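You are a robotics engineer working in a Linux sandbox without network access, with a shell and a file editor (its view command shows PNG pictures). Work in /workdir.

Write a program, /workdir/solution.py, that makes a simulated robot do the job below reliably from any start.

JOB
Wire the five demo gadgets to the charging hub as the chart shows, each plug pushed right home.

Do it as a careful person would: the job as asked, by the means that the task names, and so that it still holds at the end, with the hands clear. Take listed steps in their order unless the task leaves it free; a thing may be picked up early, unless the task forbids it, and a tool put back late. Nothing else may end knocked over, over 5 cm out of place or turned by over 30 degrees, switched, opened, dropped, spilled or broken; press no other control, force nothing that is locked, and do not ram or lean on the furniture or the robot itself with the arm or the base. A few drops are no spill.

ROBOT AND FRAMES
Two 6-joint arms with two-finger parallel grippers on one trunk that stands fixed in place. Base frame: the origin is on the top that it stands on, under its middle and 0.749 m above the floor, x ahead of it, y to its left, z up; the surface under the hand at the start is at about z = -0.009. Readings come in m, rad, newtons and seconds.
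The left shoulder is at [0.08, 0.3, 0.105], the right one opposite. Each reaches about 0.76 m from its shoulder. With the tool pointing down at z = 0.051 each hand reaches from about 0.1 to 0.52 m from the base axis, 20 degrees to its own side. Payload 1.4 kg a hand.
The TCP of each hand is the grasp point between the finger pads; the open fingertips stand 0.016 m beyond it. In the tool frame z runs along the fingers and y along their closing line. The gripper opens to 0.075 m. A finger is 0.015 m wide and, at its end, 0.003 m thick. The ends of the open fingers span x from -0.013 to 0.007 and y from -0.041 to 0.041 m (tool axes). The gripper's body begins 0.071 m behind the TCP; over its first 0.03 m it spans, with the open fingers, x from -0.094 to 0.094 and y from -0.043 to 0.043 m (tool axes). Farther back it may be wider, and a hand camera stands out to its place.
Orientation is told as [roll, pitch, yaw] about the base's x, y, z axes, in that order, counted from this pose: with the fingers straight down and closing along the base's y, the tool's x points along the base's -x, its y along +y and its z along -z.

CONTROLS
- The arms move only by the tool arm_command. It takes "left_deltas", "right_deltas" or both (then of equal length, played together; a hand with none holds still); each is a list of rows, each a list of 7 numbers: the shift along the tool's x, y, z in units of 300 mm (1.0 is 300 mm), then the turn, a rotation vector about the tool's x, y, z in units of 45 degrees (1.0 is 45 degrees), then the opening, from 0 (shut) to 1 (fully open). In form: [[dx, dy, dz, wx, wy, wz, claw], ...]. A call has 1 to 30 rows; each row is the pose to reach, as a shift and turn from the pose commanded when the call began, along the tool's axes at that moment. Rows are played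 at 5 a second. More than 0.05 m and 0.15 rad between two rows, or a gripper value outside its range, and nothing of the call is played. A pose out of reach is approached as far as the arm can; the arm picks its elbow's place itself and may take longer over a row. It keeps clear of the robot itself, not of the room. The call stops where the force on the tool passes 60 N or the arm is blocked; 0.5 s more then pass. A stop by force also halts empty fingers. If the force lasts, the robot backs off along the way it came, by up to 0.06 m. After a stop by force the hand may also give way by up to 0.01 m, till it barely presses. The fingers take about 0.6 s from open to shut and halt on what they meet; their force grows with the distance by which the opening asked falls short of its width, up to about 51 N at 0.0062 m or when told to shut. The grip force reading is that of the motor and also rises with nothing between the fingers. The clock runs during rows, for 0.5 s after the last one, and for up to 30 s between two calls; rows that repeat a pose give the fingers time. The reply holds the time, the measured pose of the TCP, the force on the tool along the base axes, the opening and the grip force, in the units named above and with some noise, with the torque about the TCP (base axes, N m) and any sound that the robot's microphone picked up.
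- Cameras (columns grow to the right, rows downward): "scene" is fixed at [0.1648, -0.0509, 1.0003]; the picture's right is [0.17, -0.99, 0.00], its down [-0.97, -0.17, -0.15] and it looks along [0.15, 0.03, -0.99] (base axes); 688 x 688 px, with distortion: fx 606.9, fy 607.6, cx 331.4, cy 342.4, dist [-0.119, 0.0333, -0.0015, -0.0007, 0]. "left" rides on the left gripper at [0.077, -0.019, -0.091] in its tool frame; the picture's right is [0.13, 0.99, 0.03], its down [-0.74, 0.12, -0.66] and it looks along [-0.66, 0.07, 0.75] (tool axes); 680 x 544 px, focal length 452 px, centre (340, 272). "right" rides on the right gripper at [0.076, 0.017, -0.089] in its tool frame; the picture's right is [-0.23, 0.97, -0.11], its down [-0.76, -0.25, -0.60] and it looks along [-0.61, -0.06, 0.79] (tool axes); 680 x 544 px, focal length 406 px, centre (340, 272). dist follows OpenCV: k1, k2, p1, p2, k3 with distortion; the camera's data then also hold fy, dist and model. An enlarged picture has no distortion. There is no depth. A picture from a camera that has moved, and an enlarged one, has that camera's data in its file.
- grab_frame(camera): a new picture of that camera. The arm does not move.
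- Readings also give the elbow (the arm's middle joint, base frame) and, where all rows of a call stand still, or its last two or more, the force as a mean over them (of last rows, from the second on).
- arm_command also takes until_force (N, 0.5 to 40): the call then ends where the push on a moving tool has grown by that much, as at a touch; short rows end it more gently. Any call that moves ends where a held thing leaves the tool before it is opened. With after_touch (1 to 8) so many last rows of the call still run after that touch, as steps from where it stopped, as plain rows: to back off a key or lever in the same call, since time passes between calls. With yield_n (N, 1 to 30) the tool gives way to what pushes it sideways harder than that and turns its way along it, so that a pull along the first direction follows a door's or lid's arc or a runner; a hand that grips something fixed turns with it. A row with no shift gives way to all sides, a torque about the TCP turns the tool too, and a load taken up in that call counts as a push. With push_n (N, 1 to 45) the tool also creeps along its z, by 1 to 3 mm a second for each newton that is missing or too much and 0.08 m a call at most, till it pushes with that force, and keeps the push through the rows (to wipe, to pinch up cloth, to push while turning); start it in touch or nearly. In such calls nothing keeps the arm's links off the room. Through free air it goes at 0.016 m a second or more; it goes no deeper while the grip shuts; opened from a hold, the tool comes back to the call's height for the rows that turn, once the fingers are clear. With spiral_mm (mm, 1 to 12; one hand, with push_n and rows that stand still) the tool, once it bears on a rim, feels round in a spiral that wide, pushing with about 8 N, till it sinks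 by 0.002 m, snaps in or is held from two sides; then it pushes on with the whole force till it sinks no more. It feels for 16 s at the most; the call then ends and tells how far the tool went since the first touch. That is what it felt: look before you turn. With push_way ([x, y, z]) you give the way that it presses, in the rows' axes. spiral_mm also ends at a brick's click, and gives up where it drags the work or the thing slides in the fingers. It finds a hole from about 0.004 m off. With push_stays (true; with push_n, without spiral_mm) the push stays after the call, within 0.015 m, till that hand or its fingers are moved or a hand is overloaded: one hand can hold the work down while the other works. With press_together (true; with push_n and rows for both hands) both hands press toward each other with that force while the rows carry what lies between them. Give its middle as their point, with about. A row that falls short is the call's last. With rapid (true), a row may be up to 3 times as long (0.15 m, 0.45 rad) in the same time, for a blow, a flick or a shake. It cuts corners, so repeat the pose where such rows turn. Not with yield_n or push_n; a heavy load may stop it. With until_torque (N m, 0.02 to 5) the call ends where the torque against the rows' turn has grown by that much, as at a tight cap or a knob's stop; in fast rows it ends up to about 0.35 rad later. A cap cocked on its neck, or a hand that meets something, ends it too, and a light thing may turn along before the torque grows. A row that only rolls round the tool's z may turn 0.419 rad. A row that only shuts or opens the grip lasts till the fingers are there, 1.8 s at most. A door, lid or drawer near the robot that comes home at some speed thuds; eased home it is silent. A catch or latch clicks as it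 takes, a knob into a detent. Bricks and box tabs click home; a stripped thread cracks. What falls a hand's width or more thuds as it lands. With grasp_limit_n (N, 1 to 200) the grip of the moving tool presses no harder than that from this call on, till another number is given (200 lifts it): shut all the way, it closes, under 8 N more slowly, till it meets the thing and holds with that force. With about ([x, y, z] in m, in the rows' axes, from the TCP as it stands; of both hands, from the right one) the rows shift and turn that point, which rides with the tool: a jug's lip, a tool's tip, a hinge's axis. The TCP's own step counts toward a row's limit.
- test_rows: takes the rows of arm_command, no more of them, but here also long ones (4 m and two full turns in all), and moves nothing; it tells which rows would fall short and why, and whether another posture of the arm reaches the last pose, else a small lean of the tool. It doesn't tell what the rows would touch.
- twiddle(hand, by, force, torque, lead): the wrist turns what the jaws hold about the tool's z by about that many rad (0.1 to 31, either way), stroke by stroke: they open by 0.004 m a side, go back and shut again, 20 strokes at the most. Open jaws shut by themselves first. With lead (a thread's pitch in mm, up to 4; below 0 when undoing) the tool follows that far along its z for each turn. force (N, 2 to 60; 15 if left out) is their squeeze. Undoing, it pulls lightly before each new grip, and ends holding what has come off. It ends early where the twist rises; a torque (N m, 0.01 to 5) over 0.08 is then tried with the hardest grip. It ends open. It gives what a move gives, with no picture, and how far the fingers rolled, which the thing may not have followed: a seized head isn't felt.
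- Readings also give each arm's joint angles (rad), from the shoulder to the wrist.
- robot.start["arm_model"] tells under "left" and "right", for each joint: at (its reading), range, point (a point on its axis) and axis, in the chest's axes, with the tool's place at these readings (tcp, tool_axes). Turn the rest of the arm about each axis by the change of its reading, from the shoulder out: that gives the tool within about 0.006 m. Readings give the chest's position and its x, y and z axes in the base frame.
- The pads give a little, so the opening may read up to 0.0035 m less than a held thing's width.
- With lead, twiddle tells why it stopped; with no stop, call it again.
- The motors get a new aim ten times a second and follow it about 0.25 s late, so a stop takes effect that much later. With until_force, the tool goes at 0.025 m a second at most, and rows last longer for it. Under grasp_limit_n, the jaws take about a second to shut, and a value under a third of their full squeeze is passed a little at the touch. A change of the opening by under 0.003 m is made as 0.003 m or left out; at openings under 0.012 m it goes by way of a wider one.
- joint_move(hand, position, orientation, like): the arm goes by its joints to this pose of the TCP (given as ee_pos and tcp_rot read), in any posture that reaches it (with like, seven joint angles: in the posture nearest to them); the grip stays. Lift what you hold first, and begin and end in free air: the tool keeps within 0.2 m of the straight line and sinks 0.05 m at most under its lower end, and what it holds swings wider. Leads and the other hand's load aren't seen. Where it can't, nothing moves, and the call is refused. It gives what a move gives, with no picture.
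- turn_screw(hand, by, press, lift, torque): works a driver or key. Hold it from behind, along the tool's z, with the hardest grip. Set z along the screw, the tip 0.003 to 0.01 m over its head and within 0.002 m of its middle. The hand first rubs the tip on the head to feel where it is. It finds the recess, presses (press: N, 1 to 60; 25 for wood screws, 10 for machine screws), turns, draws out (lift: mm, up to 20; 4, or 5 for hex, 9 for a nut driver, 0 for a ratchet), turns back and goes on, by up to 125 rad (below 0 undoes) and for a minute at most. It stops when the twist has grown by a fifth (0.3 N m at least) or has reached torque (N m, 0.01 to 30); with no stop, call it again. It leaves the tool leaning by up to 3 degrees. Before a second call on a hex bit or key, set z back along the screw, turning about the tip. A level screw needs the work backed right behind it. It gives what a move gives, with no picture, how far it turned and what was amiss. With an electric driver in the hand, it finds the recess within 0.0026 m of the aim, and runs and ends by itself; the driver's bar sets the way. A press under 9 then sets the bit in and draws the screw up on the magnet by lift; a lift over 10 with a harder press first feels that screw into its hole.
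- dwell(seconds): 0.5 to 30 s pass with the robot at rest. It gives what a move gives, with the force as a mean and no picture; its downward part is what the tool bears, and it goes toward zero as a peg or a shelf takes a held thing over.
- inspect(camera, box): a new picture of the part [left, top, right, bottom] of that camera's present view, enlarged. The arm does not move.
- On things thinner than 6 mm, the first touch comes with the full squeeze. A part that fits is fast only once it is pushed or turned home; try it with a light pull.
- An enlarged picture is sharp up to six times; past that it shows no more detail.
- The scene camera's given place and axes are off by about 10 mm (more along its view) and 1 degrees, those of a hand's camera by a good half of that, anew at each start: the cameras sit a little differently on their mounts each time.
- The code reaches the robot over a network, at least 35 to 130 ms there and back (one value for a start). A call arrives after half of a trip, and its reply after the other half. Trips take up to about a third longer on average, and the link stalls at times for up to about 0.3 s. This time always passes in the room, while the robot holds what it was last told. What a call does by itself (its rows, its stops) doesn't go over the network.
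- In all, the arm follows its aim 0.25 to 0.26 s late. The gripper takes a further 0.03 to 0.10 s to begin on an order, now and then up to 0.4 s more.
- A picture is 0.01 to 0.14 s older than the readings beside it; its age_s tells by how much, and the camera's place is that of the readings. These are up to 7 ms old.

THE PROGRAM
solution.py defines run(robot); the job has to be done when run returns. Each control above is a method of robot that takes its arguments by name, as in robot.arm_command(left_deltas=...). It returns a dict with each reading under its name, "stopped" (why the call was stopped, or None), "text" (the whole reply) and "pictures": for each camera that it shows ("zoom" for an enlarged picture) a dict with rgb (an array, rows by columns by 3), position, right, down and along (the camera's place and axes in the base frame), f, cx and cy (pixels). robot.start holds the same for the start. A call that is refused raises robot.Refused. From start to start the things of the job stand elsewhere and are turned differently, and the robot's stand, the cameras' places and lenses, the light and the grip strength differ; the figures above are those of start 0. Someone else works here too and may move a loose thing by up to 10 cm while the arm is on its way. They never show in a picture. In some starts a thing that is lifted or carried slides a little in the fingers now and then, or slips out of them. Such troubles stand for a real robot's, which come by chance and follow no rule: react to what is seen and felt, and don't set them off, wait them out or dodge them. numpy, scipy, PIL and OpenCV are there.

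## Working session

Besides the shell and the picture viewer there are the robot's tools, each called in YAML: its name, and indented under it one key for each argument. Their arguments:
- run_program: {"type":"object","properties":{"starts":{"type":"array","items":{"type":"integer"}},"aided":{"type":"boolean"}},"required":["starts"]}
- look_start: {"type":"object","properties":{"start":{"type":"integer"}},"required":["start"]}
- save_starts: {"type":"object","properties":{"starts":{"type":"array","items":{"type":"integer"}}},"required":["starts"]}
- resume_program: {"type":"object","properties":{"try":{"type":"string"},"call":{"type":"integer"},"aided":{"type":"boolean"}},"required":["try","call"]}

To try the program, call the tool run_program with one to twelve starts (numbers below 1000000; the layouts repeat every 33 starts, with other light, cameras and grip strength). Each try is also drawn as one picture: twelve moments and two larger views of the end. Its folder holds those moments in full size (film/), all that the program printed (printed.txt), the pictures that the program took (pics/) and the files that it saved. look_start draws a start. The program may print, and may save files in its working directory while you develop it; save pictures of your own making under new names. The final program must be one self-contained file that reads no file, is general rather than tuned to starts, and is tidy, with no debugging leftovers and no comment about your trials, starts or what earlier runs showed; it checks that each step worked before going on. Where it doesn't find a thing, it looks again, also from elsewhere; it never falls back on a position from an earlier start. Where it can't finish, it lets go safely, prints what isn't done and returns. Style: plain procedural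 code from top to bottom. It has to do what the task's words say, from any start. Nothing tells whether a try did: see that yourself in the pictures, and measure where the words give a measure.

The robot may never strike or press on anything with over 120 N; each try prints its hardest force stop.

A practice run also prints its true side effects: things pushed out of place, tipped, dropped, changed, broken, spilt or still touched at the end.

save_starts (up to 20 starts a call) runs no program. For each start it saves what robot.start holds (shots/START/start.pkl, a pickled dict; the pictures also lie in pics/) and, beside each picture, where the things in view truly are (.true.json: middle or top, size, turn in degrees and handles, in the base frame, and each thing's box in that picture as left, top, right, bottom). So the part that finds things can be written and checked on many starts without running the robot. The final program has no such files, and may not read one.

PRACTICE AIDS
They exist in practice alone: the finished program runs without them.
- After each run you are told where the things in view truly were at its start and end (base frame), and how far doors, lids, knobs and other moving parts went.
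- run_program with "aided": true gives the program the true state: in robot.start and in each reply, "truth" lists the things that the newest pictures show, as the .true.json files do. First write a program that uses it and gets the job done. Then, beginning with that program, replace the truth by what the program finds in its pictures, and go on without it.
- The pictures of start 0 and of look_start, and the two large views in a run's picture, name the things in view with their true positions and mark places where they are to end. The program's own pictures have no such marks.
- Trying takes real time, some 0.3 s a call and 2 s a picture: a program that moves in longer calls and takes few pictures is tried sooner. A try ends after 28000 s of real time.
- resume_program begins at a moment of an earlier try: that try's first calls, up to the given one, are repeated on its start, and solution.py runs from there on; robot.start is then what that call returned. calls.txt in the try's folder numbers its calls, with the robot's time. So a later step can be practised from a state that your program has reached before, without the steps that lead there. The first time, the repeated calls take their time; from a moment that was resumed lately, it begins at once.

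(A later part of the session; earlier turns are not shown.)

```bash
cd /workdir && ls && wc -l src/*.py && cat build.sh && cat dev/tail.py && cat src/k_act.py
```

```text
build.sh
dev
lg.sh
pics
runs
shots
solution.py
src
start0
tmp
v.sh
   103 src/a_head.py
   145 src/b_arm.py
    95 src/c_cam.py
   181 src/d_scene.py
   138 src/e_rig.py
   129 src/f_hand.py
    65 src/g_chart.py
   150 src/h_motion.py
    70 src/h_true.py
   164 src/i_survey.py
   401 src/j_plan.py
   421 src/k_act.py
    56 src/l_run.py
  2118 total
#!/bin/bash
# usage: build.sh [experiment]  -> dev build
python3 - "$@" <<'P'
import glob,sys
fs=sorted(glob.glob('/workdir/src/*.py'))+['/workdir/dev/'+x+'.py' for x in sys.argv[1:]]+['/workdir/dev/tail.py']
s='\n\n\n'.join(open(f).read().strip('\n') for f in fs)+'\n'
compile(s,'solution.py','exec'); open('/workdir/solution.py','w').write(s)
P


import builtins, pickle, traceback
_N = [0, 0.0]
def print(*a): builtins.print('[%d %.0f]' % tuple(_N), ' '.join(map(str, a)).replace(',', '').replace('.0 ', ' ').replace('.0]', ']'), file=open('out.txt', 'a'))
def mm(v, d=1): return np.round(np.asarray(v) * 1000, d).tolist()
def dg(v, d=1): return np.round(np.degrees(v), d).tolist()
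def dump(name, x): pickle.dump(x, open('%04d_%s.pkl' % (_N[0], name), 'wb'))
class _Spy:
    def __init__(s, r): s._r = r; s.start = r.start; s.truth = {}
    def __getstate__(s): return {}
    def __getattr__(s, n):
        if n.startswith('_'): raise AttributeError(n)
        f = getattr(s._r, n)
        if n == 'Refused' or not callable(f): return f
        def g(**k):
            x = f(**k); _N[0] += 1; _N[1] = x.get('t', _N[1])
            for t in x.get('truth') or []: s.truth[t['name']] = t
            for l in x['text'].splitlines():
                if l.startswith('heard'): print(l)
            return x
        return g
_run = run
def run(robot):
    np.set_printoptions(precision=4, suppress=True, linewidth=200)
    try: _run(_Spy(robot))
    except SystemExit: print("LIMIT")
    except Exception: print(traceback.format_exc()); builtins.print(traceback.format_exc()[-200:])

COL=['yellow','red','green','blue','purple']
def tru(world, job):
    t = world['robot'].truth.get('%s %s plug' % (COL[job['lead']], job['kind']))
    return t and (mm(t['centre'], 0), round((t['yaw'] + 270) % 360 - 180), t['tilt'])
def spy(world, arm, job, tag):
    if not SPY or tag != 'stuck': return ''
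    dump(tag, look(arm, place_of(arm, FINGER_HEEL) - 0.005 * UP, 2.2))
    return tru(world, job)
def report(world, job, step, pending):
    if _N[1] > LIMIT: raise SystemExit
    plug = job['plug']; print('ORDER', *['%s%s %.1f' % (COL[j['lead']][0], j['kind'][0], awkwardness(world, j)) for j in pending])
    print('JOB', COL[job['lead']], job['kind'], 'turn', job['turns'], plug and (mm(plug['centre'][:2], 0), dg(plug['heading'], 0), mm(plug['width']), round(float(plug['score']), 2)), 'truth', tru(world, job),
          step and (step['action'], step['arm']['name'], round(float(step['cost']), 2), dg(turn_vector(step['grip'][1] @ FINGERS_DOWN), 0), step.get('lay') and (mm(step['lay'][0][:2], 0), dg(np.arctan2(-step['lay'][1][0, 1], step['lay'][1][1, 1]), 0))))
SPY=1; LIMIT=1600; GADGETS_FIRST=0
# ---------------------------------------------------------------- taking and laying down

def set_fingers(arm, opening):
    play(arm, [arm["aim"]] * 3, opening)


def pinch(arm, width):
    """Close the fingers on a thing so wide. A rolled hand rests on one finger, and gets time to sink as they close."""
    if abs(arm["aim"][1][2, 1]) > 0.1:
        set_fingers(arm, width + 0.002)
    set_fingers(arm, 0)


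def roll_of(pose):
    return np.arctan2(pose[1][2, 1], pose[1][2, 2])


def grasp_pose(world, step, pose):
    """The hand's pose on a plug that lies so, following its slope and roll as far as the room and the plan allow."""
    arm, planned = step["arm"], roll_of(step["spot"])
    roll, slope, heading = Rotation.from_matrix(pose[1]).as_euler("xyz")
    roll = planned if abs(planned) > DEG else np.clip(roll, -22 * DEG, 22 * DEG) * (abs(roll) < 45 * DEG)
    for steepest in (35, 22, 10) if step["action"] == "plug in" else (10,):
        R = Rotation.from_euler("xyz", [roll, np.clip(slope, -3 * DEG, steepest * DEG), heading]).as_matrix()
        p, R = chain((pose[0], R), step["grip"])
        if joint_margin(arm, p, R) > 0.05 and clearance(world, arm, [(p, R)], 0.022)[0] > 0:
            break
    return p - arm["overreach"] * np.cross(R[:, 1], UP), R


def spot_plug(world, arm, job, expected):
    """Pose of the job's plug under the hovering hand; None if it isn't there."""
    picture = look(arm, expected[0], 1.5)
    masks = colour_masks(picture["rgb"], world["hues"], 0.13)
    spot = thickest_spot(picture, masks[job["lead"]], masks.sum(0) - masks[job["lead"]], expected[0], 0.045)
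    dump("spot", (picture, world["hues"], job, plug_size(world, job["kind"]), expected))  # DEV
    if spot is None:
        print("  no spot")  # DEV
        return None

    def best_fit(kind):
        best, spread = (None, None, 0), np.r_[0.02, 0.02, 0.01, np.array([12, 6, 15]) * DEG]
        for roll in (0, 30, -30) if kind == "round" else (0, 90, 45, -45):
            if best[2] < 0.78:
                R = expected[1] @ turn([roll * DEG, 0, 0])
                fit = fit_plug(picture, world["hues"][job["lead"]], plug_size(world, kind), (spot, R), (expected[0], R), spread)
                best = fit if fit[2] > best[2] * 1.12 else best
        return best

    own, other = best_fit(job["kind"]), other_end(world, job)
    rival = 0 if other["done"] else best_fit(other["kind"])[2]
    if own[2]: print("  spot", mm((own[0] - expected[0]) @ expected[1], 0), dg(turn_vector(expected[1].T @ own[1]), 0), own[2], rival)  # DEV
    return None if own[2] < 0.25 or rival > max(own[2] + 0.1, 0.78) else own[:2]


def across_width(world, arm, kind):
    """Whether the fingers have closed on a plug's width; a round one may be held by its edges too."""
    return -0.0015 < arm["gap"] + PAD_GIVE - plug_size(world, kind)[1] < (0.003 if kind == "round" else 0.0015)


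def unrolled(R):
    """A held plug's axes, rolled so that its width lies along the fingers' closing line."""
    return R @ turn([np.arctan2(R[1, 2], R[1, 1]), 0, 0])


def held_plug(world, arm, job, held):
    """Pose of the plug in the hand's frame, starting from where it was; None if the fingers don't hold it."""
    kind, size = job["kind"], plug_size(world, job["kind"])
    if not across_width(world, arm, kind):
        print("  gap wrong", mm(arm["gap"]))  # DEV
        return None
    picture = look(arm, place_of(arm, arm["lean"] @ FINGER_HEEL), 3.2)
    hand = picture["p"], picture["R"]
    by_edges = kind == "round" and arm["gap"] > size[1]
    start = chain(hand, (held[0], held[1] @ turn([45 * DEG * by_edges, 0, 0])))
    spread = np.r_[0.005, 0.002, 0.004, np.array([12 if kind == "round" else 5, 8, 3]) * DEG]
    *pose, agreement = fit_plug(picture, world["hues"][job["lead"]], size, start, start, spread, gripper_mask(picture, 0.001))
    dump("held", (picture, world["hues"][job["lead"]], size, start))  # DEV
    if agreement < 0.28:
        print("  held poor", agreement)  # DEV
        return None
    p, R = chain(inverse(hand), pose)
    eye, scale = arm["camera"]["position"] + arm["camera shift"], world["scale"][kind]
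    if abs(R[1, 2]) < 0.05:
        # Held flat, the plug lies midway between the fingers; where it seems to lie aside, its size is misjudged.
        note_scale(world, kind, scale * (1 + np.clip(p[1] / eye[1], -0.05, 0.05)), 0.3 * MM / abs(eye[1]))
    held = eye + (p - eye) * world["scale"][kind] / scale, unrolled(R) if kind == "round" else R
    print("  held", mm(heel_and_tilt(held)[0]), dg(turn_vector(R.T @ FINGERS_DOWN)), agreement, "gap", mm(arm["gap"]), round(world["scale"][kind], 3))  # DEV
    return held


def heel_and_tilt(held):
    """The fingers' heel in the frame of the plug that they hold, and how far they lean along it."""
    p, R = inverse(held)
    return p + R @ FINGER_HEEL, np.arctan2(R[0, 2], -R[2, 2])


def grip_error(held, grip):
    """How far the plug sits from where it should in the fingers; up to 1 is good."""
    (heel, tilt), (right_heel, right_tilt) = heel_and_tilt(held), heel_and_tilt(inverse(grip))
    along, _, up = heel - right_heel
    return max(along / 0.0035, -along / 0.004, up / 0.0022, abs(held[1][1, 2]) / 0.3,
               (right_tilt - tilt) / (8 * DEG), (tilt - right_tilt) / (46 * DEG - right_tilt))


def close_on_plug(world, job, step, pose):
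    """Find the plug anew from just above it, and close the fingers on it. Returns its pose in the hand, or None."""
    arm, size, grasp = step["arm"], plug_size(world, job["kind"]), grasp_pose(world, step, pose)
    way = line(arm["aim"], grasp, 0.02) + [(grasp[0] - 0.008 * UP, grasp[1]), raised(grasp)]
    if min(joint_margin(arm, *each) for each in way) < 0.02 or not can_follow(arm, way):
        print("  out of reach")  # DEV
        note_failure(job, step["action"] + arm["name"])
        return None
    close_in(arm, grasp, size[1] + FINGER_PLAY)
    picture = look(arm, pose[0], 2.6)
    spread = np.r_[0.006, 0.006, 0.006, np.array([6, 3, 4]) * DEG]
    before = pose  # DEV
    *pose, agreement = fit_plug(picture, world["hues"][job["lead"]], size, pose, pose, spread, gripper_mask(picture, 0.001))
    print("  refit", mm((pose[0] - before[0]) @ before[1]), dg(turn_vector(before[1].T @ pose[1])), agreement); dump("refit", (picture, world["hues"][job["lead"]], size, before))  # DEV
    grasp = grasp_pose(world, step, pose)
    if agreement < 0.2 or joint_margin(arm, *grasp) < 0.02:
        return None
    lower(arm, grasp, -0.001 if step["action"] == "take over" else 0.0015)
    pinch(arm, size[1])
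    return chain(inverse(grasp), pose)


def take_plug(world, job, step, pose):
    """Take the plug by its body, again if it is to be plugged in and sits badly. Returns its pose in the hand, or None."""
    arm, action, kind = step["arm"], step["action"], job["kind"]
    for tolerance in (1, 1.3, np.inf):
        held = close_on_plug(world, job, step, pose)
        if held is None:
            return None
        hand, size = (arm["p"], arm["R"]), plug_size(world, kind)
        if action in ("shift", "drag", "hand over"):
            if (0.0008 if action == "hand over" else 0.0055) < arm["gap"] < size[1] + 0.003:
                if not across_width(world, arm, kind): print("  gap odd", mm(arm["gap"]), dg(roll_of(pose)))  # DEV
                return held
        elif across_width(world, arm, kind):
            if action == "plug in":
                move(arm, hand[0] + 0.03 * UP, step=0.012)
            held = held[0], unrolled(held[1])
            seen = held_plug(world, arm, job, held)
            if seen:
                arm["overreach"] += 0.5 * np.clip(heel_and_tilt(seen)[0][0] + HEEL_BEHIND[kind], -0.005, 0.005)
            if not seen or grip_error(seen, step["grip"]) < tolerance:
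                return (seen or held) if across_width(world, arm, kind) else None
            if action == "plug in":
                lower(arm, hand, -0.001)
            pose = chain((arm["p"], arm["R"]), seen)
        elif action == "plug in" and abs(arm["gap"] + PAD_GIVE - size[2]) < 0.001:
            print("  gap edge")  # DEV
            note_failure(job, "on edge")
            return None
        if not across_width(world, arm, kind): print("  gap", mm(arm["gap"])); dump("badgap", look(arm, place_of(arm, FINGER_HEEL), 2.5))  # DEV
        set_fingers(arm, size[1] + FINGER_PLAY)
    return None


def take_cord(world, arm, job, spot, grip):
    """Close the fingers on the job's cord near this spot."""
    picture = look(arm, spot[0], 1.5)
    across = np.arange(-35, 35.1, 0.5)
    area = patch(spot[0], heading_of(spot[1][:, 0]), np.arange(-4, 5), across)
    mask = colour_masks(picture["rgb"], [world["hues"][job["lead"]]])[0]
    cover = ndimage.gaussian_filter1d(sample(mask, project(picture, area)).mean(0), 3)
    best = np.argmax(cover - 0.005 * np.abs(across))
    print("  cord at", across[best], round(float(cover[best]), 2))  # DEV
    if cover[best] < 0.3:
        return False
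    grasp = chain((area[4, best], spot[1]), grip)
    close_in(arm, grasp, 0.018)
    lower(arm, grasp, 0.02)
    pinch(arm, 0.005)
    print("  cord gap", mm(arm["gap"]))  # DEV
    return arm["gap"] < 0.005


def let_go(arm):
    """Open the fingers a little and draw them back along their length."""
    set_fingers(arm, max(arm["gap"] + 0.01, 0.016))
    move(arm, arm["aim"][0] - 0.03 * arm["aim"][1][:, 2], step=0.01)


def back_off(world, arm):
    """Draw the hand straight back from the sockets."""
    move(arm, arm["p"] - world["rig"]["axes"][:, 0] * max(in_rig(world, arm["p"])[0] + 0.1, 0), step=0.02)


def lay_down(world, arm, pose, height):
    """Carry what the hand holds at this height to the pose, and leave it on the table."""
    if travel(world, arm, (pose[0] + 0.02 * UP, pose[1]), height=height):
        lower(arm, pose, 0.02)
    let_go(arm)


def lay_plug(world, arm, pose, grip, height):
    """Lay a plug down from behind, so that its cord trails in line with it."""
    ahead = chain(pose, inverse(grip))[1][:, 0]
    starts = [(pose[0] - run * ahead + 0.03 * UP, pose[1]) for run in (0.07, 0.05, 0.03)]
    start = next((start for start in starts if strain(world, arm, start) < 0.7 and within_reach(world, arm, start)), None)
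    if start:
        travel(world, arm, start, height=height)
    lay_down(world, arm, pose, 0.03 if start else height)


def put_back(world, job, arm, grip, spot):
    """Lay a plug that didn't go in where it can be taken again, or else at the spot that it came from."""
    pose = laying_pose(world, arm, laying_places(world, job), grip)[1]
    lay_plug(world, arm, pose if pose and within_reach(world, arm, pose) else chain(spot, grip), grip, CARRY_HEIGHT)


# ---------------------------------------------------------------- plugging in

def plugging_pose(world, arm, job, held, tip_place):
    """The tool's pose that holds the plug square to the sockets with its tip here, and that tip in the tool's frame.

    The hand leans back a little more where it would meet a tall gadget before the plug is home.
    """
    size, (heel, tilt) = plug_size(world, job["kind"]), heel_and_tilt(held)
    needed = np.interp(size[0] / 2 - heel[0], *TILT_AT_TALL_GADGET) * (job["kind"] == "small")
    axes = world["rig"]["axes"] @ turn([0, -np.clip(needed - tilt, 0, 3 * DEG), 0])
    tip = chain((np.zeros(3), arm["lean"]), chain(held, (np.array([size[0] / 2 + size[4], 0, 0]), np.eye(3))))
    return chain((tip_place, axes), inverse(tip)), tip[0]


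def sighting_offset(world, arm, job, held):
    """Where to set the plug's tip on the face so that the camera sees the socket over the plug, between the fingers."""
    size = plug_size(world, job["kind"])
    eye = (arm["camera"]["position"] + arm["camera shift"] - held[0]) @ held[1]
    notch = np.array([0, 0, (size[2] + SOCKET_SIZE[job["kind"]][1]) / 2 + 0.0018])
    stretch = (size[0] / 2 + size[4] - eye[0]) / (size[0] / 2 - np.array([0, 0.01, 0]) - eye[0])
    return world["rig"]["axes"] @ ((eye + (notch - eye) * stretch) * [0, -1, -1])


def pass_loops(world, arm, job):
    """Carry the plug round the finished loops that lie over its cord, so that it doesn't wrap them."""
    if any(lies_under(world, job, lead) and link_cost(world, job["lead"], lead) > 1 for lead in finished_leads(world)):
        rig = world["rig"]
        start = in_rig(world, arm["p"])[1]
        for v in (0.7 * start + 0.3 * job["socket"][1], 0.25 * start + 0.75 * np.clip(job["socket"][1], -0.1, 0.1)):
            p = np.maximum(rig["origin"] + rig["axes"] @ [-0.2, v, 0.05], [0.15, -1, -1])
            pose = p, attitude(heading_of(outward(arm, p)), 35 * DEG)
            if cord_reaches(world, job, p, -0.03) and strain(world, arm, pose) < 0.7 and within_reach(world, arm, pose):
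                print("  around")  # DEV
                travel(world, arm, pose, height=p[2])


def first_look(world, arm, job, held):
    """Hold the plug aside and find its socket. Returns the plug's pose in the hand, the socket and the camera's place."""
    rig, kind, aside = world["rig"], job["kind"], -np.sign(arm["camera"]["position"][1])
    expected, best = arm["origin"] + rig["axes"] @ job["socket"], (0.63, None, None)
    for offset in ([-35, 24 * aside, 13 if kind == "large" else 20], [-35, -26 * aside, 30], [-45, 10 * aside, 40],
                   [-30, 40 * aside, 25]):
        travel(world, arm, plugging_pose(world, arm, job, held, expected + rig["axes"] @ offset * MM)[0])
        take_lean(arm, rig)
        seen = held_plug(world, arm, job, held)
        if seen is None and arm["gap"] < 0.006:
            break
        picture = look(arm, expected, 3.5)
        socket, score = find_socket(picture, rig, kind, world["scale"][kind], expected, 0.017)
        print("  socket", mm((socket - expected) @ rig["axes"]), round(float(score), 2)); dump("first", (picture, rig, kind, world["scale"][kind], expected))  # DEV
        if score < 0.8:
            socket = on_face(rig, picture["position"], socket, expected)
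        confirmed = best[1] is not None and np.linalg.norm(((socket - best[1]) @ rig["axes"])[1:]) < 0.006
        best = max(best, (score, socket, picture["position"]), key=lambda sighting: sighting[0])
        if seen and (best[0] > 0.75 or confirmed):
            return (seen, *best[1:])
    return (seen, *best[1:]) if best[1] is not None else (None, None, None)


def sight_socket(world, arm, job, held, socket, eye):
    """Set the plug's tip on the face under the socket, and find the socket anew from there.

    None if something holds the hand back.
    """
    rig, kind = world["rig"], job["kind"]
    log = []  # DEV
    for _ in range(5):
        pose, tip = plugging_pose(world, arm, job, held, socket + sighting_offset(world, arm, job, held))
        error = poke(arm, pose, tip, rig["axes"][:, 0]) @ rig["axes"]
        socket = on_face(rig, eye, socket, place_of(arm, tip))
        log.append(mm(error))  # DEV
        if (np.abs(error) < [0.002, 0.0012, 0.0012]).all() or np.linalg.norm(error) > 0.025:
            break
    print("  sight", *log)  # DEV
    if np.linalg.norm(error) > 0.01:
        return None
    picture = look(arm, socket - 0.008 * UP, 3.2)
    p, R = chain((picture["p"], picture["R"]), held)
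    body = cv2.convexHull(project(picture, p + body_points(plug_size(world, kind)) @ R.T).astype(np.int32))
    hidden = cv2.fillConvexPoly(gripper_mask(picture, 0.0004), body, 1)
    seen, score = find_socket(picture, rig, kind, world["scale"][kind], socket, 0.006, hidden)
    print("  close", mm((seen - socket) @ rig["axes"]), round(float(score), 2)); dump("close", (picture, rig, kind, world["scale"][kind], socket, seen, held))  # DEV
    return seen if score > 0.56 else socket


def push_home(world, arm, job, held, target):
    """Set the plug's tip on the target, wiggle it in and push. Returns "home", "stuck" or "missed"."""
    axes = world["rig"]["axes"]
    inward, left, _ = axes.T
    pose, tip = plugging_pose(world, arm, job, held, target)

    def depth():
        return (place_of(arm, tip) - target) @ inward

    def push(*efforts):
        aims = []
        for ahead, aside, nod in efforts:
            R = turn(-left * nod * DEG) @ pose[1]
            resting = target + arm["lag"] + depth() * inward - R @ tip, R
            aims.append(wound_up(arm, resting, tip, ahead * inward + aside * left))
        play(arm, through([arm["aim"]] + aims))
        log.append((efforts[len(efforts) // 2][0], *mm((place_of(arm, tip) - target) @ axes)))  # DEV

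    log = []  # DEV
    for count in range(6):
        error = poke(arm, pose, tip, inward) @ axes
        log.append(mm(error))  # DEV
        if error[0] > 0.0012 or (np.abs(error[1:]) < np.array([1.0, 0.5]) * (1 + 0.15 * count) * MM).all():
            break
    print("  poke", *log); log = []  # DEV
    snaps, rim = arm["heard"].count("snap"), np.clip(error[0], -0.0008, 0) + 0.001
    push(*[(2, sway, 0) for sway in SWAYS], *[(force, 0, 0) for force in (5, 8, 11, 14, 14)])
    for force in PUSHES + (None,):
        push((6, 0, 0), (2, 0, 0))
        if arm["heard"].count("snap") > snaps or depth() < rim or force is None:
            break
        nod = 3 * (force > PUSHES[0])
        push((force / 2, 0, -nod), (force, 0, -nod), (force, 1.5, nod), (force, -1.5, nod), (PUSHES[0], 0, 0))
    outcome = "home" if arm["heard"].count("snap") > snaps else "stuck" if force is None else "missed"
    print("  push", outcome, *log, spy(world, arm, job, outcome))  # DEV
    push((0, 0, 0))
    for force in (6, 12, 18, 24):
        if outcome != "home" and depth() > rim - 0.0005:
            push((-force / 2, 0, 0), (-force, 1, 0), (-force, -1, 0), (-force, 0, 0))
            print("  pulled", mm(depth()))  # DEV
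    return outcome


def plug_in(world, arm, job, held, grip):
    """Bring the held plug to its socket and push it home."""
    arm["lag"] = world["rig"]["axes"] @ USUAL_LAG
    pass_loops(world, arm, job)
    for heights in TRIAL_HEIGHTS:
        held, socket, eye = first_look(world, arm, job, held)
        if not held or grip_error(held, grip) > 1.8:
            break
        socket = sight_socket(world, arm, job, held, socket, eye)
        if socket is None:
            break
        for height in heights:
            outcome = push_home(world, arm, job, held, socket + UP * height * MM)
            if outcome == "home":
                return True
            if outcome == "stuck":
                break
        move(arm, arm["p"] - 0.03 * world["rig"]["axes"][:, 0], arm["R"], 0.01)
    return False


# ---------------------------------------------------------------- one step

def pick_up(world, job, step):
    """Take hold at the planned spot. Returns the plug's pose in the hand or whether the cord is held."""
    arm, action = step["arm"], step["action"]
    arm["lean"] = np.eye(3)
    if not travel(world, arm, hover_pose(chain(step["spot"], step["grip"])), 0.03):
        return None
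    if action == "tug":
        return take_cord(world, arm, job, step["spot"], step["grip"])
    end = other_end(world, job) if action == "drag" else job
    pose = spot_plug(world, arm, end, step["spot"])
    if action == "take over":
        return pose and take_plug(world, job, step, pose)
    standing = pose and end["kind"] != "round" and abs(roll_of(pose)) > 38 * DEG
    if pose is None or (end is job and its_turn(world, job) and standing != on_edge(world, job)):
        note_failure(end, "not there" if pose is None else "on edge" if standing else "flat")
        return None
    return take_plug(world, end, step, pose)


def hand_over(world, job, step):
    """Pass the plug to the other hand and return its pose there, or lay it down again and return None."""
    giver, taker = step["arm"], step["next"]["arm"]
    if giver["gap"] < 0.01 and travel(world, giver, step["next"]["offer"]):
        held = pick_up(world, job, step["next"])
        print("  handed", bool(held))  # DEV
        empty = giver if held else taker
        let_go(empty)
        move(empty, empty["aim"][0] - 0.04 * empty["aim"][1][:, 2])
        park(world, empty)
        if held:
            return held
    put_back(world, job, giver, step["grip"], step["spot"])
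    return None


def carry_out(world, job, step):
    """Do one planned step, and note where it failed."""
    arm, grip, action = step["arm"], step["grip"], step["action"]
    note_failure(job, action + arm["name"])
    held = pick_up(world, job, step)
    if not held:
        return let_go(arm)
    job["misses"] = [miss for miss in job["misses"] if miss[1] not in ("on edge", "flat")]
    if action in ("tug", "drag"):
        return lay_down(world, arm, step["lay"], 0.035)
    if action == "shift":
        return lay_plug(world, arm, step["lay"], grip, 0.055)
    if action == "hand over":
        arm, grip, held = step["next"]["arm"], step["next"]["grip"], hand_over(world, job, step)
    if held and grip_error(held, grip) < 1.6 and plug_in(world, arm, job, held, grip):
        job["done"] = True
        let_go(arm)
    elif held and arm["gap"] > 0.005:
        put_back(world, job, arm, grip, step["spot"])
    elif held and arm["gap"] > 0.0005:
        back_off(world, arm)
        let_go(arm)
```

```bash
cd /workdir && cat src/l_run.py src/a_head.py src/b_arm.py
```

```text
# ---------------------------------------------------------------- the job

def empty_hands(world):
    """Leave whatever the hands hold on the table in front of the hub."""
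    for arm in sorted(world["arms"], key=lambda arm: -arm["opening"]):
        if arm["opening"] == 0 and other_arm(world, arm)["opening"] == 0:
            let_go(arm)
        elif arm["opening"] == 0:
            back_off(world, arm)
            lay_down(world, arm, (np.r_[arm["p"][:2], world["table"] + 0.016], arm["aim"][1]), 0.035)
        park(world, arm)


def wire_up(world):
    """Plug in one plug after another, looking at the table anew before each step."""
    while True:
        look_from_above(world)
        pending = [job for job in world["jobs"] if not job["done"] and job["turns"] < MOST_TURNS
                   and (its_turn(world, job) or hemmed_in(world, job))]
        if not pending:
            return
        for job in sorted(pending, key=lambda job: awkwardness(world, job)):
            if not job["plug"] or (not job["plug"]["score"] and job["turns"] % 3 == 2):
                print("LOOK WITH HANDS")  # DEV
                look_with_hands(world)
            step = job["plug"] and plan_step(world, job)
            if step:
                break
            print("NO PLAN", job["name"])  # DEV
        report(world, job, step, pending)  # DEV
        job["turns"] += 1 if step else 3
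        try:
            if step:
                carry_out(world, job, step)
        except (world["robot"].Refused, ValueError, cv2.error) as trouble:
            print(f"Broke off a step for {job['name']}: {trouble}")
            print(traceback.format_exc())  # DEV
            empty_hands(world)
        print("RESULT", job["name"], job["done"])  # DEV


def run(robot):
    world = {"robot": robot, "arms": [make_arm(robot, name) for name in ("left", "right")],
             "view": robot.start["pictures"]["scene"], "view's error": (np.zeros(3), np.eye(3)), "table": 0.0,
             "scale": dict.fromkeys(PLUG_SIZE, 1.0), "gadgets": {}, "jobs": [],
             "scale weight": {kind: spread ** -2 for kind, spread in SCALE_SPREAD.items()}}
    missing = take_stock(world)
    if missing:
        print(f"Nothing is wired: could not find {missing}.")
    else:
        wire_up(world)
    for arm in world["arms"]:
        park(world, arm)
    for job in world["jobs"]:
        if not job["done"]:
            print(f"Not plugged in: {job['name']}.")
"""Wire the demo gadgets to the charging hub as the chart shows."""
import itertools

import cv2
import numpy as np
from scipy import ndimage, optimize
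from scipy.spatial import KDTree
from scipy.spatial.transform import Rotation

MM = 0.001
DEG = np.pi / 180
UP = np.array([0.0, 0.0, 1.0])
FINGERS_DOWN = np.diag([-1.0, 1.0, -1.0])
FULL_OPENING = 0.075
FINGER_HEEL = np.array([6.0, 0.0, 16.0]) * MM      # the fingertips' corner on the camera's side (tool axes)
FINGERTIP = np.array([2.5, 0.0, 13.6]) * MM        # where their outline ends in that camera's view
FINGERTIP_THICKNESS = 2.5 * MM
JOINT_STIFFNESS = np.array([80.0, 80.0, 80.0, 80.0, 10.0, 10.0, 10.0])     # N m / rad
JOINT_SPREAD = np.array([1.2, 1.5, 0.0, 1.5, 2.5, 2.0, 2.5]) * DEG         # how far off their readings may be
CALIBRATION_SPREAD = np.r_[JOINT_SPREAD, JOINT_SPREAD, 0.005, DEG, 0.015, 0.015, 0.02]     # arms, table, camera above
USUAL_LAG = np.array([3.0, 0.0, 2.5]) * MM         # of a hand that moves ahead

# Usual proportions of the plugs and their sockets; the scale of each kind is measured in the grip.
# A plug's sizes: its body's length, width, height and edge radius, and the length of its metal.
PLUG_SIZE = {"large": np.array([26.3, 16.0, 8.07, 2.38, 8.6]) * MM,
             "small": np.array([27.05, 13.0, 8.25, 2.39, 6.6]) * MM,
             "round": np.array([26.8, 11.0, 10.95, 2.5, 9.1]) * MM}
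SOCKET_SIZE = {"large": np.array([13.0, 5.6]) * MM, "small": np.array([9.5, 3.7]) * MM,
               "round": np.array([6.7, 6.7]) * MM}
PORT_PITCH = 0.043
PORT_HEIGHT = 0.019
HUB_HEIGHT = 0.036
GADGET_SOCKET = np.array([0.066, 0.105, 0.065])    # behind the hub's face, from one to the next, over the table
FAR_ASIDE = 3.5 * PORT_PITCH
LABEL = np.array([-0.008, 0.0, -0.022])            # a gadget's label, from its socket
CHART = np.array([0.2, 0.0, 0.21])                 # where to look for the chart, from the hub
TABLE_MAP = np.moveaxis(np.mgrid[560:20:-1, 480:-480:-1, 2:3][..., 0], 0, -1) * MM
VIEWPOINTS = ((0.2, -0.1, -70, 15), (0.18, 0.0, 40, 3), (0.16, 0.12, 0, 5), (0.18, 0.14, -82, 5),
              (0.23, 0.32, -50, 5))                # of the left hand: x, y, heading and tilt in degrees
CARRY_HEIGHT = 0.095
MEETING_HEIGHT = 0.13
HEEL_BEHIND = {"large": 5.5 * MM, "small": 10 * MM, "round": 7 * MM}       # the middle of a plug's body
PLUGGING_TILTS = {"large": (36, 29, 42), "small": (43,), "round": (40,)}   # degrees, the best first
TILT_AT_TALL_GADGET = np.array([10, 32]) * MM, np.array([50, 40]) * DEG    # by the heel's distance from its face
FIT_REACHES = (5, 4, 3, 2, 1.2, 0.7, 0.5)                                  # mm, round by round
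FINGER_PLAY = 0.008
PAD_GIVE = 0.001
SCALE_SPREAD = {"large": 0.03, "small": 0.005, "round": 0.05}
LEAD_LENGTH = 0.335                                # from plug to plug
CORD_REACH = 0.225
CORD_ROUND_CORNER = 0.33                           # its length, were its bend drawn out to a sharp corner
TRIAL_HEIGHTS = ((0,), (0, 0.9, -0.9), (0, 1.7, -1.7))     # mm over the socket as seen, after each sighting
SWAYS = (0.5, 1, 0.3, -0.5, -1, -0.3, 1, 2, 0.6, -1, -2, -0.6, 0)      # N
PUSHES = (19, 24, 29, 35)                                               # N
MOST_TURNS = 14

# The hand as balls (tool x, y, z and radius), and what it has to keep out of as boxes (lowest and highest corner).
FINGER_BALLS = np.array([[5, 1.5, 15, 2], [-6, 1.5, 15, 2], [3, 3, 2, 3], [-18, 3, 2, 3], [2, 4, -10, 4],
                         [-28, 4, -10, 4], [0, 6, -24, 7], [-40, 6, -24, 7], [-3, 9, -38, 9], [-53, 9, -38, 9],
                         [-6, 13, -58, 13], [-80, 13, -58, 13]]) * MM
HAND_BALLS = np.array([[x, y, -88, 18] for x in (-78, -44, -10) for y in (-28, 28)]
                      + [[30, 0, -100, 18], [60, 0, -105, 18], [-44, 0, -120, 40]]) * MM
STAND_BOXES = [([-0.02, -0.02, -1], [0.02, 0.02, 1]), ([-0.045, -0.045, -1], [0.05, 0.045, 0.04]),    # camera pole
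               ([-1, 0.19, -1], [0.105, 0.41, 0.02]), ([-1, 0.25, -1], [0.13, 0.35, 0.15]),           # own base
               ([-1, -0.41, -1], [0.105, -0.19, 0.02]), ([-1, -1, -1], [0.11, -0.22, 0.45])]          # other arm
RIG_BOXES = [([0.058, -0.27, -1], [1, 0.27, 0.05]), ([0.064, -0.25, -1], [1, 0.25, 0.19]),             # riser, gadgets
             ([0.16, -0.36, -1], [1, 0.36, 1])]                                                        # chart


# ---------------------------------------------------------------- geometry

def turn(vector):
    return Rotation.from_rotvec(vector).as_matrix()


def turn_vector(matrix):
    return Rotation.from_matrix(matrix).as_rotvec()


def wrap(angle):
    return (angle + np.pi) % (2 * np.pi) - np.pi


def unit(vector):
    return vector / np.linalg.norm(vector, axis=-1, keepdims=True)


def heading_of(way):
    return np.arctan2(way[1], way[0])


def attitude(heading, tilt):
    """Tool axes with the fingers closing level and leaning ahead along the heading."""
    return turn(UP * heading) @ turn([0.0, -tilt, 0.0]) @ FINGERS_DOWN


def chain(first, second):
    """Product of two poses, each a place and a rotation."""
    return first[0] + first[1] @ second[0], first[1] @ second[1]


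def inverse(pose):
    return -pose[1].T @ pose[0], pose[1].T
# ---------------------------------------------------------------- arms

def make_arm(robot, name):
    """Link lengths, joint zeros and present state of one arm."""
    model = robot.start["arm_model"][name]
    chest = np.array(robot.start["chest position"])
    point, axis = np.array(model["point"]) + chest, np.array(model["axis"])
    tcp, axes = np.array(model["tcp"]) + chest, np.array(model["tool_axes"]).T
    wrist = point[6] + axis[6] * ((point[5] - point[6]) @ axis[6])
    arm = {
        "robot": robot, "name": name, "side": np.sign(point[0, 1]), "base": point[0] * [1, 1, 0],
        "shoulder": (np.linalg.norm((point[1] - point[0])[:2]), point[1, 2]),
        "links": np.linalg.norm(np.diff([point[1], point[3], point[4], wrist], axis=0), axis=1),
        "wrist": axes.T @ (wrist - tcp), "range": np.array(model["range"]), "zero": np.zeros(7),
        "sign": np.sign([axis[0, 2], -1, 0, -1, -1, axis[5, 0], axis[6, 2]]),
        "opening": FULL_OPENING, "heard": "", "lean": np.eye(3), "leans": [], "camera shift": np.zeros(3),
        "errors": np.zeros(7), "overreach": 0.0,
    }
    arm["zero"] = np.array(model["at"]) - joint_angles(arm, tcp, axes)
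    note_readings(arm, robot.start)
    arm["aim"] = arm["p"], arm["R"]
    arm["camera"] = moved(robot.start["pictures"][name], inverse(arm["aim"]))
    return arm


def note_readings(arm, reply):
    name = arm["name"]
    R = Rotation.from_euler("xyz", reply[name + "_tcp_rot"]).as_matrix() @ FINGERS_DOWN
    arm["p"], arm["R"] = offset_pose(arm, (np.array(reply[name + "_ee_pos"]), R), arm["errors"])
    arm["gap"] = reply[name + "_gripper_width"]
    arm["force"] = np.array(reply[name + "_contact_force"])
    arm["t"] = reply["t"]
    arm["heard"] += " ".join(line for line in reply["text"].splitlines() if line.startswith("heard"))


def joint_angles(arm, p, R):
    """Joint angles for a tool pose, or None beyond the arm's length."""
    w = p + R @ arm["wrist"] - arm["base"]
    yaw = np.arctan2(w[1], w[0])
    c, s = np.cos(yaw), np.sin(yaw)
    L = np.array([[c, s, 0], [-s, c, 0], [0, 0, 1]]) @ R
    side, dip = np.arcsin(np.clip(L[1, 2], -1, 1)), np.arctan2(L[2, 2], L[0, 2])
    upper, fore, link = arm["links"]
    r = np.hypot(w[0], w[1]) - link * np.cos(dip) - arm["shoulder"][0]
    z = w[2] - link * np.sin(dip) - arm["shoulder"][1]
    cosine = (r * r + z * z - upper * upper - fore * fore) / (2 * upper * fore)
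    if abs(cosine) > 1:
        return None
    bend = -np.arccos(cosine)
    lift = np.arctan2(z, r) - np.arctan2(fore * np.sin(bend), upper + fore * cosine)
    ahead = np.array([-np.sin(dip), 0, np.cos(dip)])
    roll = np.arctan2(-ahead @ L[:, 1], -ahead @ L[:, 0])
    return arm["zero"] + arm["sign"] * np.array([yaw, lift, 0, bend, dip - lift - bend, side, roll])


def tool_pose(arm, q):
    yaw, lift, _, bend, nod, side, roll = (q - arm["zero"]) * arm["sign"]
    slopes = np.cumsum([lift, bend, nod])
    dip = slopes[2]
    wrist = [arm["shoulder"][0] + arm["links"] @ np.cos(slopes), 0, arm["shoulder"][1] + arm["links"] @ np.sin(slopes)]
    z = np.array([np.cos(side) * np.cos(dip), np.sin(side), np.cos(side) * np.sin(dip)])
    x = turn(-z * roll) @ [np.sin(dip), 0, -np.cos(dip)]
    R = turn(UP * yaw) @ np.column_stack([x, np.cross(z, x), z])
    return turn(UP * yaw) @ wrist + arm["base"] - R @ arm["wrist"], R


def offset_pose(arm, pose, offsets):
    """The tool's pose with the joints turned on by these angles."""
    q = joint_angles(arm, *pose)
    return pose if q is None else tool_pose(arm, q + offsets)


def joint_margin(arm, p, R):
    """Angle left to the nearest joint limit; negative out of reach."""
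    q = joint_angles(arm, p, R)
    if q is None:
        return -1.0
    spare = np.minimum(q - arm["range"][:, 0], arm["range"][:, 1] - q)
    return min(spare[arm["sign"] != 0].min(), q[3] - arm["zero"][3] - 0.3)


def as_rows(arm, poses):
    """The arguments that send the arm through these poses."""
    (p0, R0), *poses = (offset_pose(arm, pose, -arm["errors"]) for pose in [arm["aim"]] + poses)
    rows = [np.r_[R0.T @ (p - p0) / 0.3, turn_vector(R0.T @ R) / (45 * DEG), arm["opening"] / FULL_OPENING].tolist()
            for p, R in poses]
    return {arm["name"] + "_deltas": rows}


def can_follow(arm, poses):
    some = poses[::-(len(poses) // 30 + 1)][::-1]
    return arm["name"] + " hand would fall short" not in arm["robot"].test_rows(**as_rows(arm, some))["text"]


def play(arm, poses, opening=None):
    """Move through the poses. False if the robot stopped short."""
    if opening is not None:
        arm["opening"] = opening
    for first in range(0, len(poses), 30):
        part = poses[first:first + 30]
        try:
            reply = arm["robot"].arm_command(**as_rows(arm, part))
        except arm["robot"].Refused:
            print("STOPPED refused")  # DEV
            return False
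        note_readings(arm, reply)
        if reply["stopped"] or "out of reach" in reply["text"]:
            print("STOPPED", [l[l.find("("):][:70] for l in reply["text"].splitlines() if "stopped" in l or "out of reach" in l], mm(arm["p"], 0))  # DEV
            arm["aim"] = arm["p"], arm["R"]
            return False
        arm["aim"] = part[-1]
    return True


def line(start, end, step):
    """Poses along a straight line, at most one step apart."""
    (p0, R0), (p1, R1) = start, end
    w = turn_vector(R1 @ R0.T)
    count = int(max(np.linalg.norm(p1 - p0) / step, np.linalg.norm(w) / 0.125)) + 1
    return [(p0 + (p1 - p0) * k / count, turn(w * k / count) @ R0) for k in range(1, count + 1)]


def move(arm, p, R=None, step=0.03, opening=None):
    return play(arm, line(arm["aim"], (p, arm["aim"][1] if R is None else R), step), opening)


def swing(arm, start, end, step):
    """Poses of a long move: the wrist turns joint by joint, the tool keeps as straight as the joints allow."""
    q0, q1 = joint_angles(arm, *start), joint_angles(arm, *end)
    if q0 is None or q1 is None:
        return line(start, end, step)
    parts = np.linspace(0, 1, 241)[1:]
    arc = [tool_pose(arm, q0 + (q1 - q0) * t) for t in parts]
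    least = min(joint_margin(arm, *start), joint_margin(arm, *end), 0.06) - 0.02
    for straight in (1.0, 0.7, 0.4, 0.0):
        path = [(p + straight * (start[0] + (end[0] - start[0]) * t - p), R) for t, (p, R) in zip(parts, arc)]
        if all(joint_margin(arm, *pose) > least for pose in path[::12]):
            break
    poses = [start]
    for pose, (p, R) in zip(path, path[1:]):
        if np.linalg.norm(p - poses[-1][0]) > step or np.linalg.norm(R - poses[-1][1]) > 0.18:
            poses.append(pose)
    return poses[1:] + [end]
```

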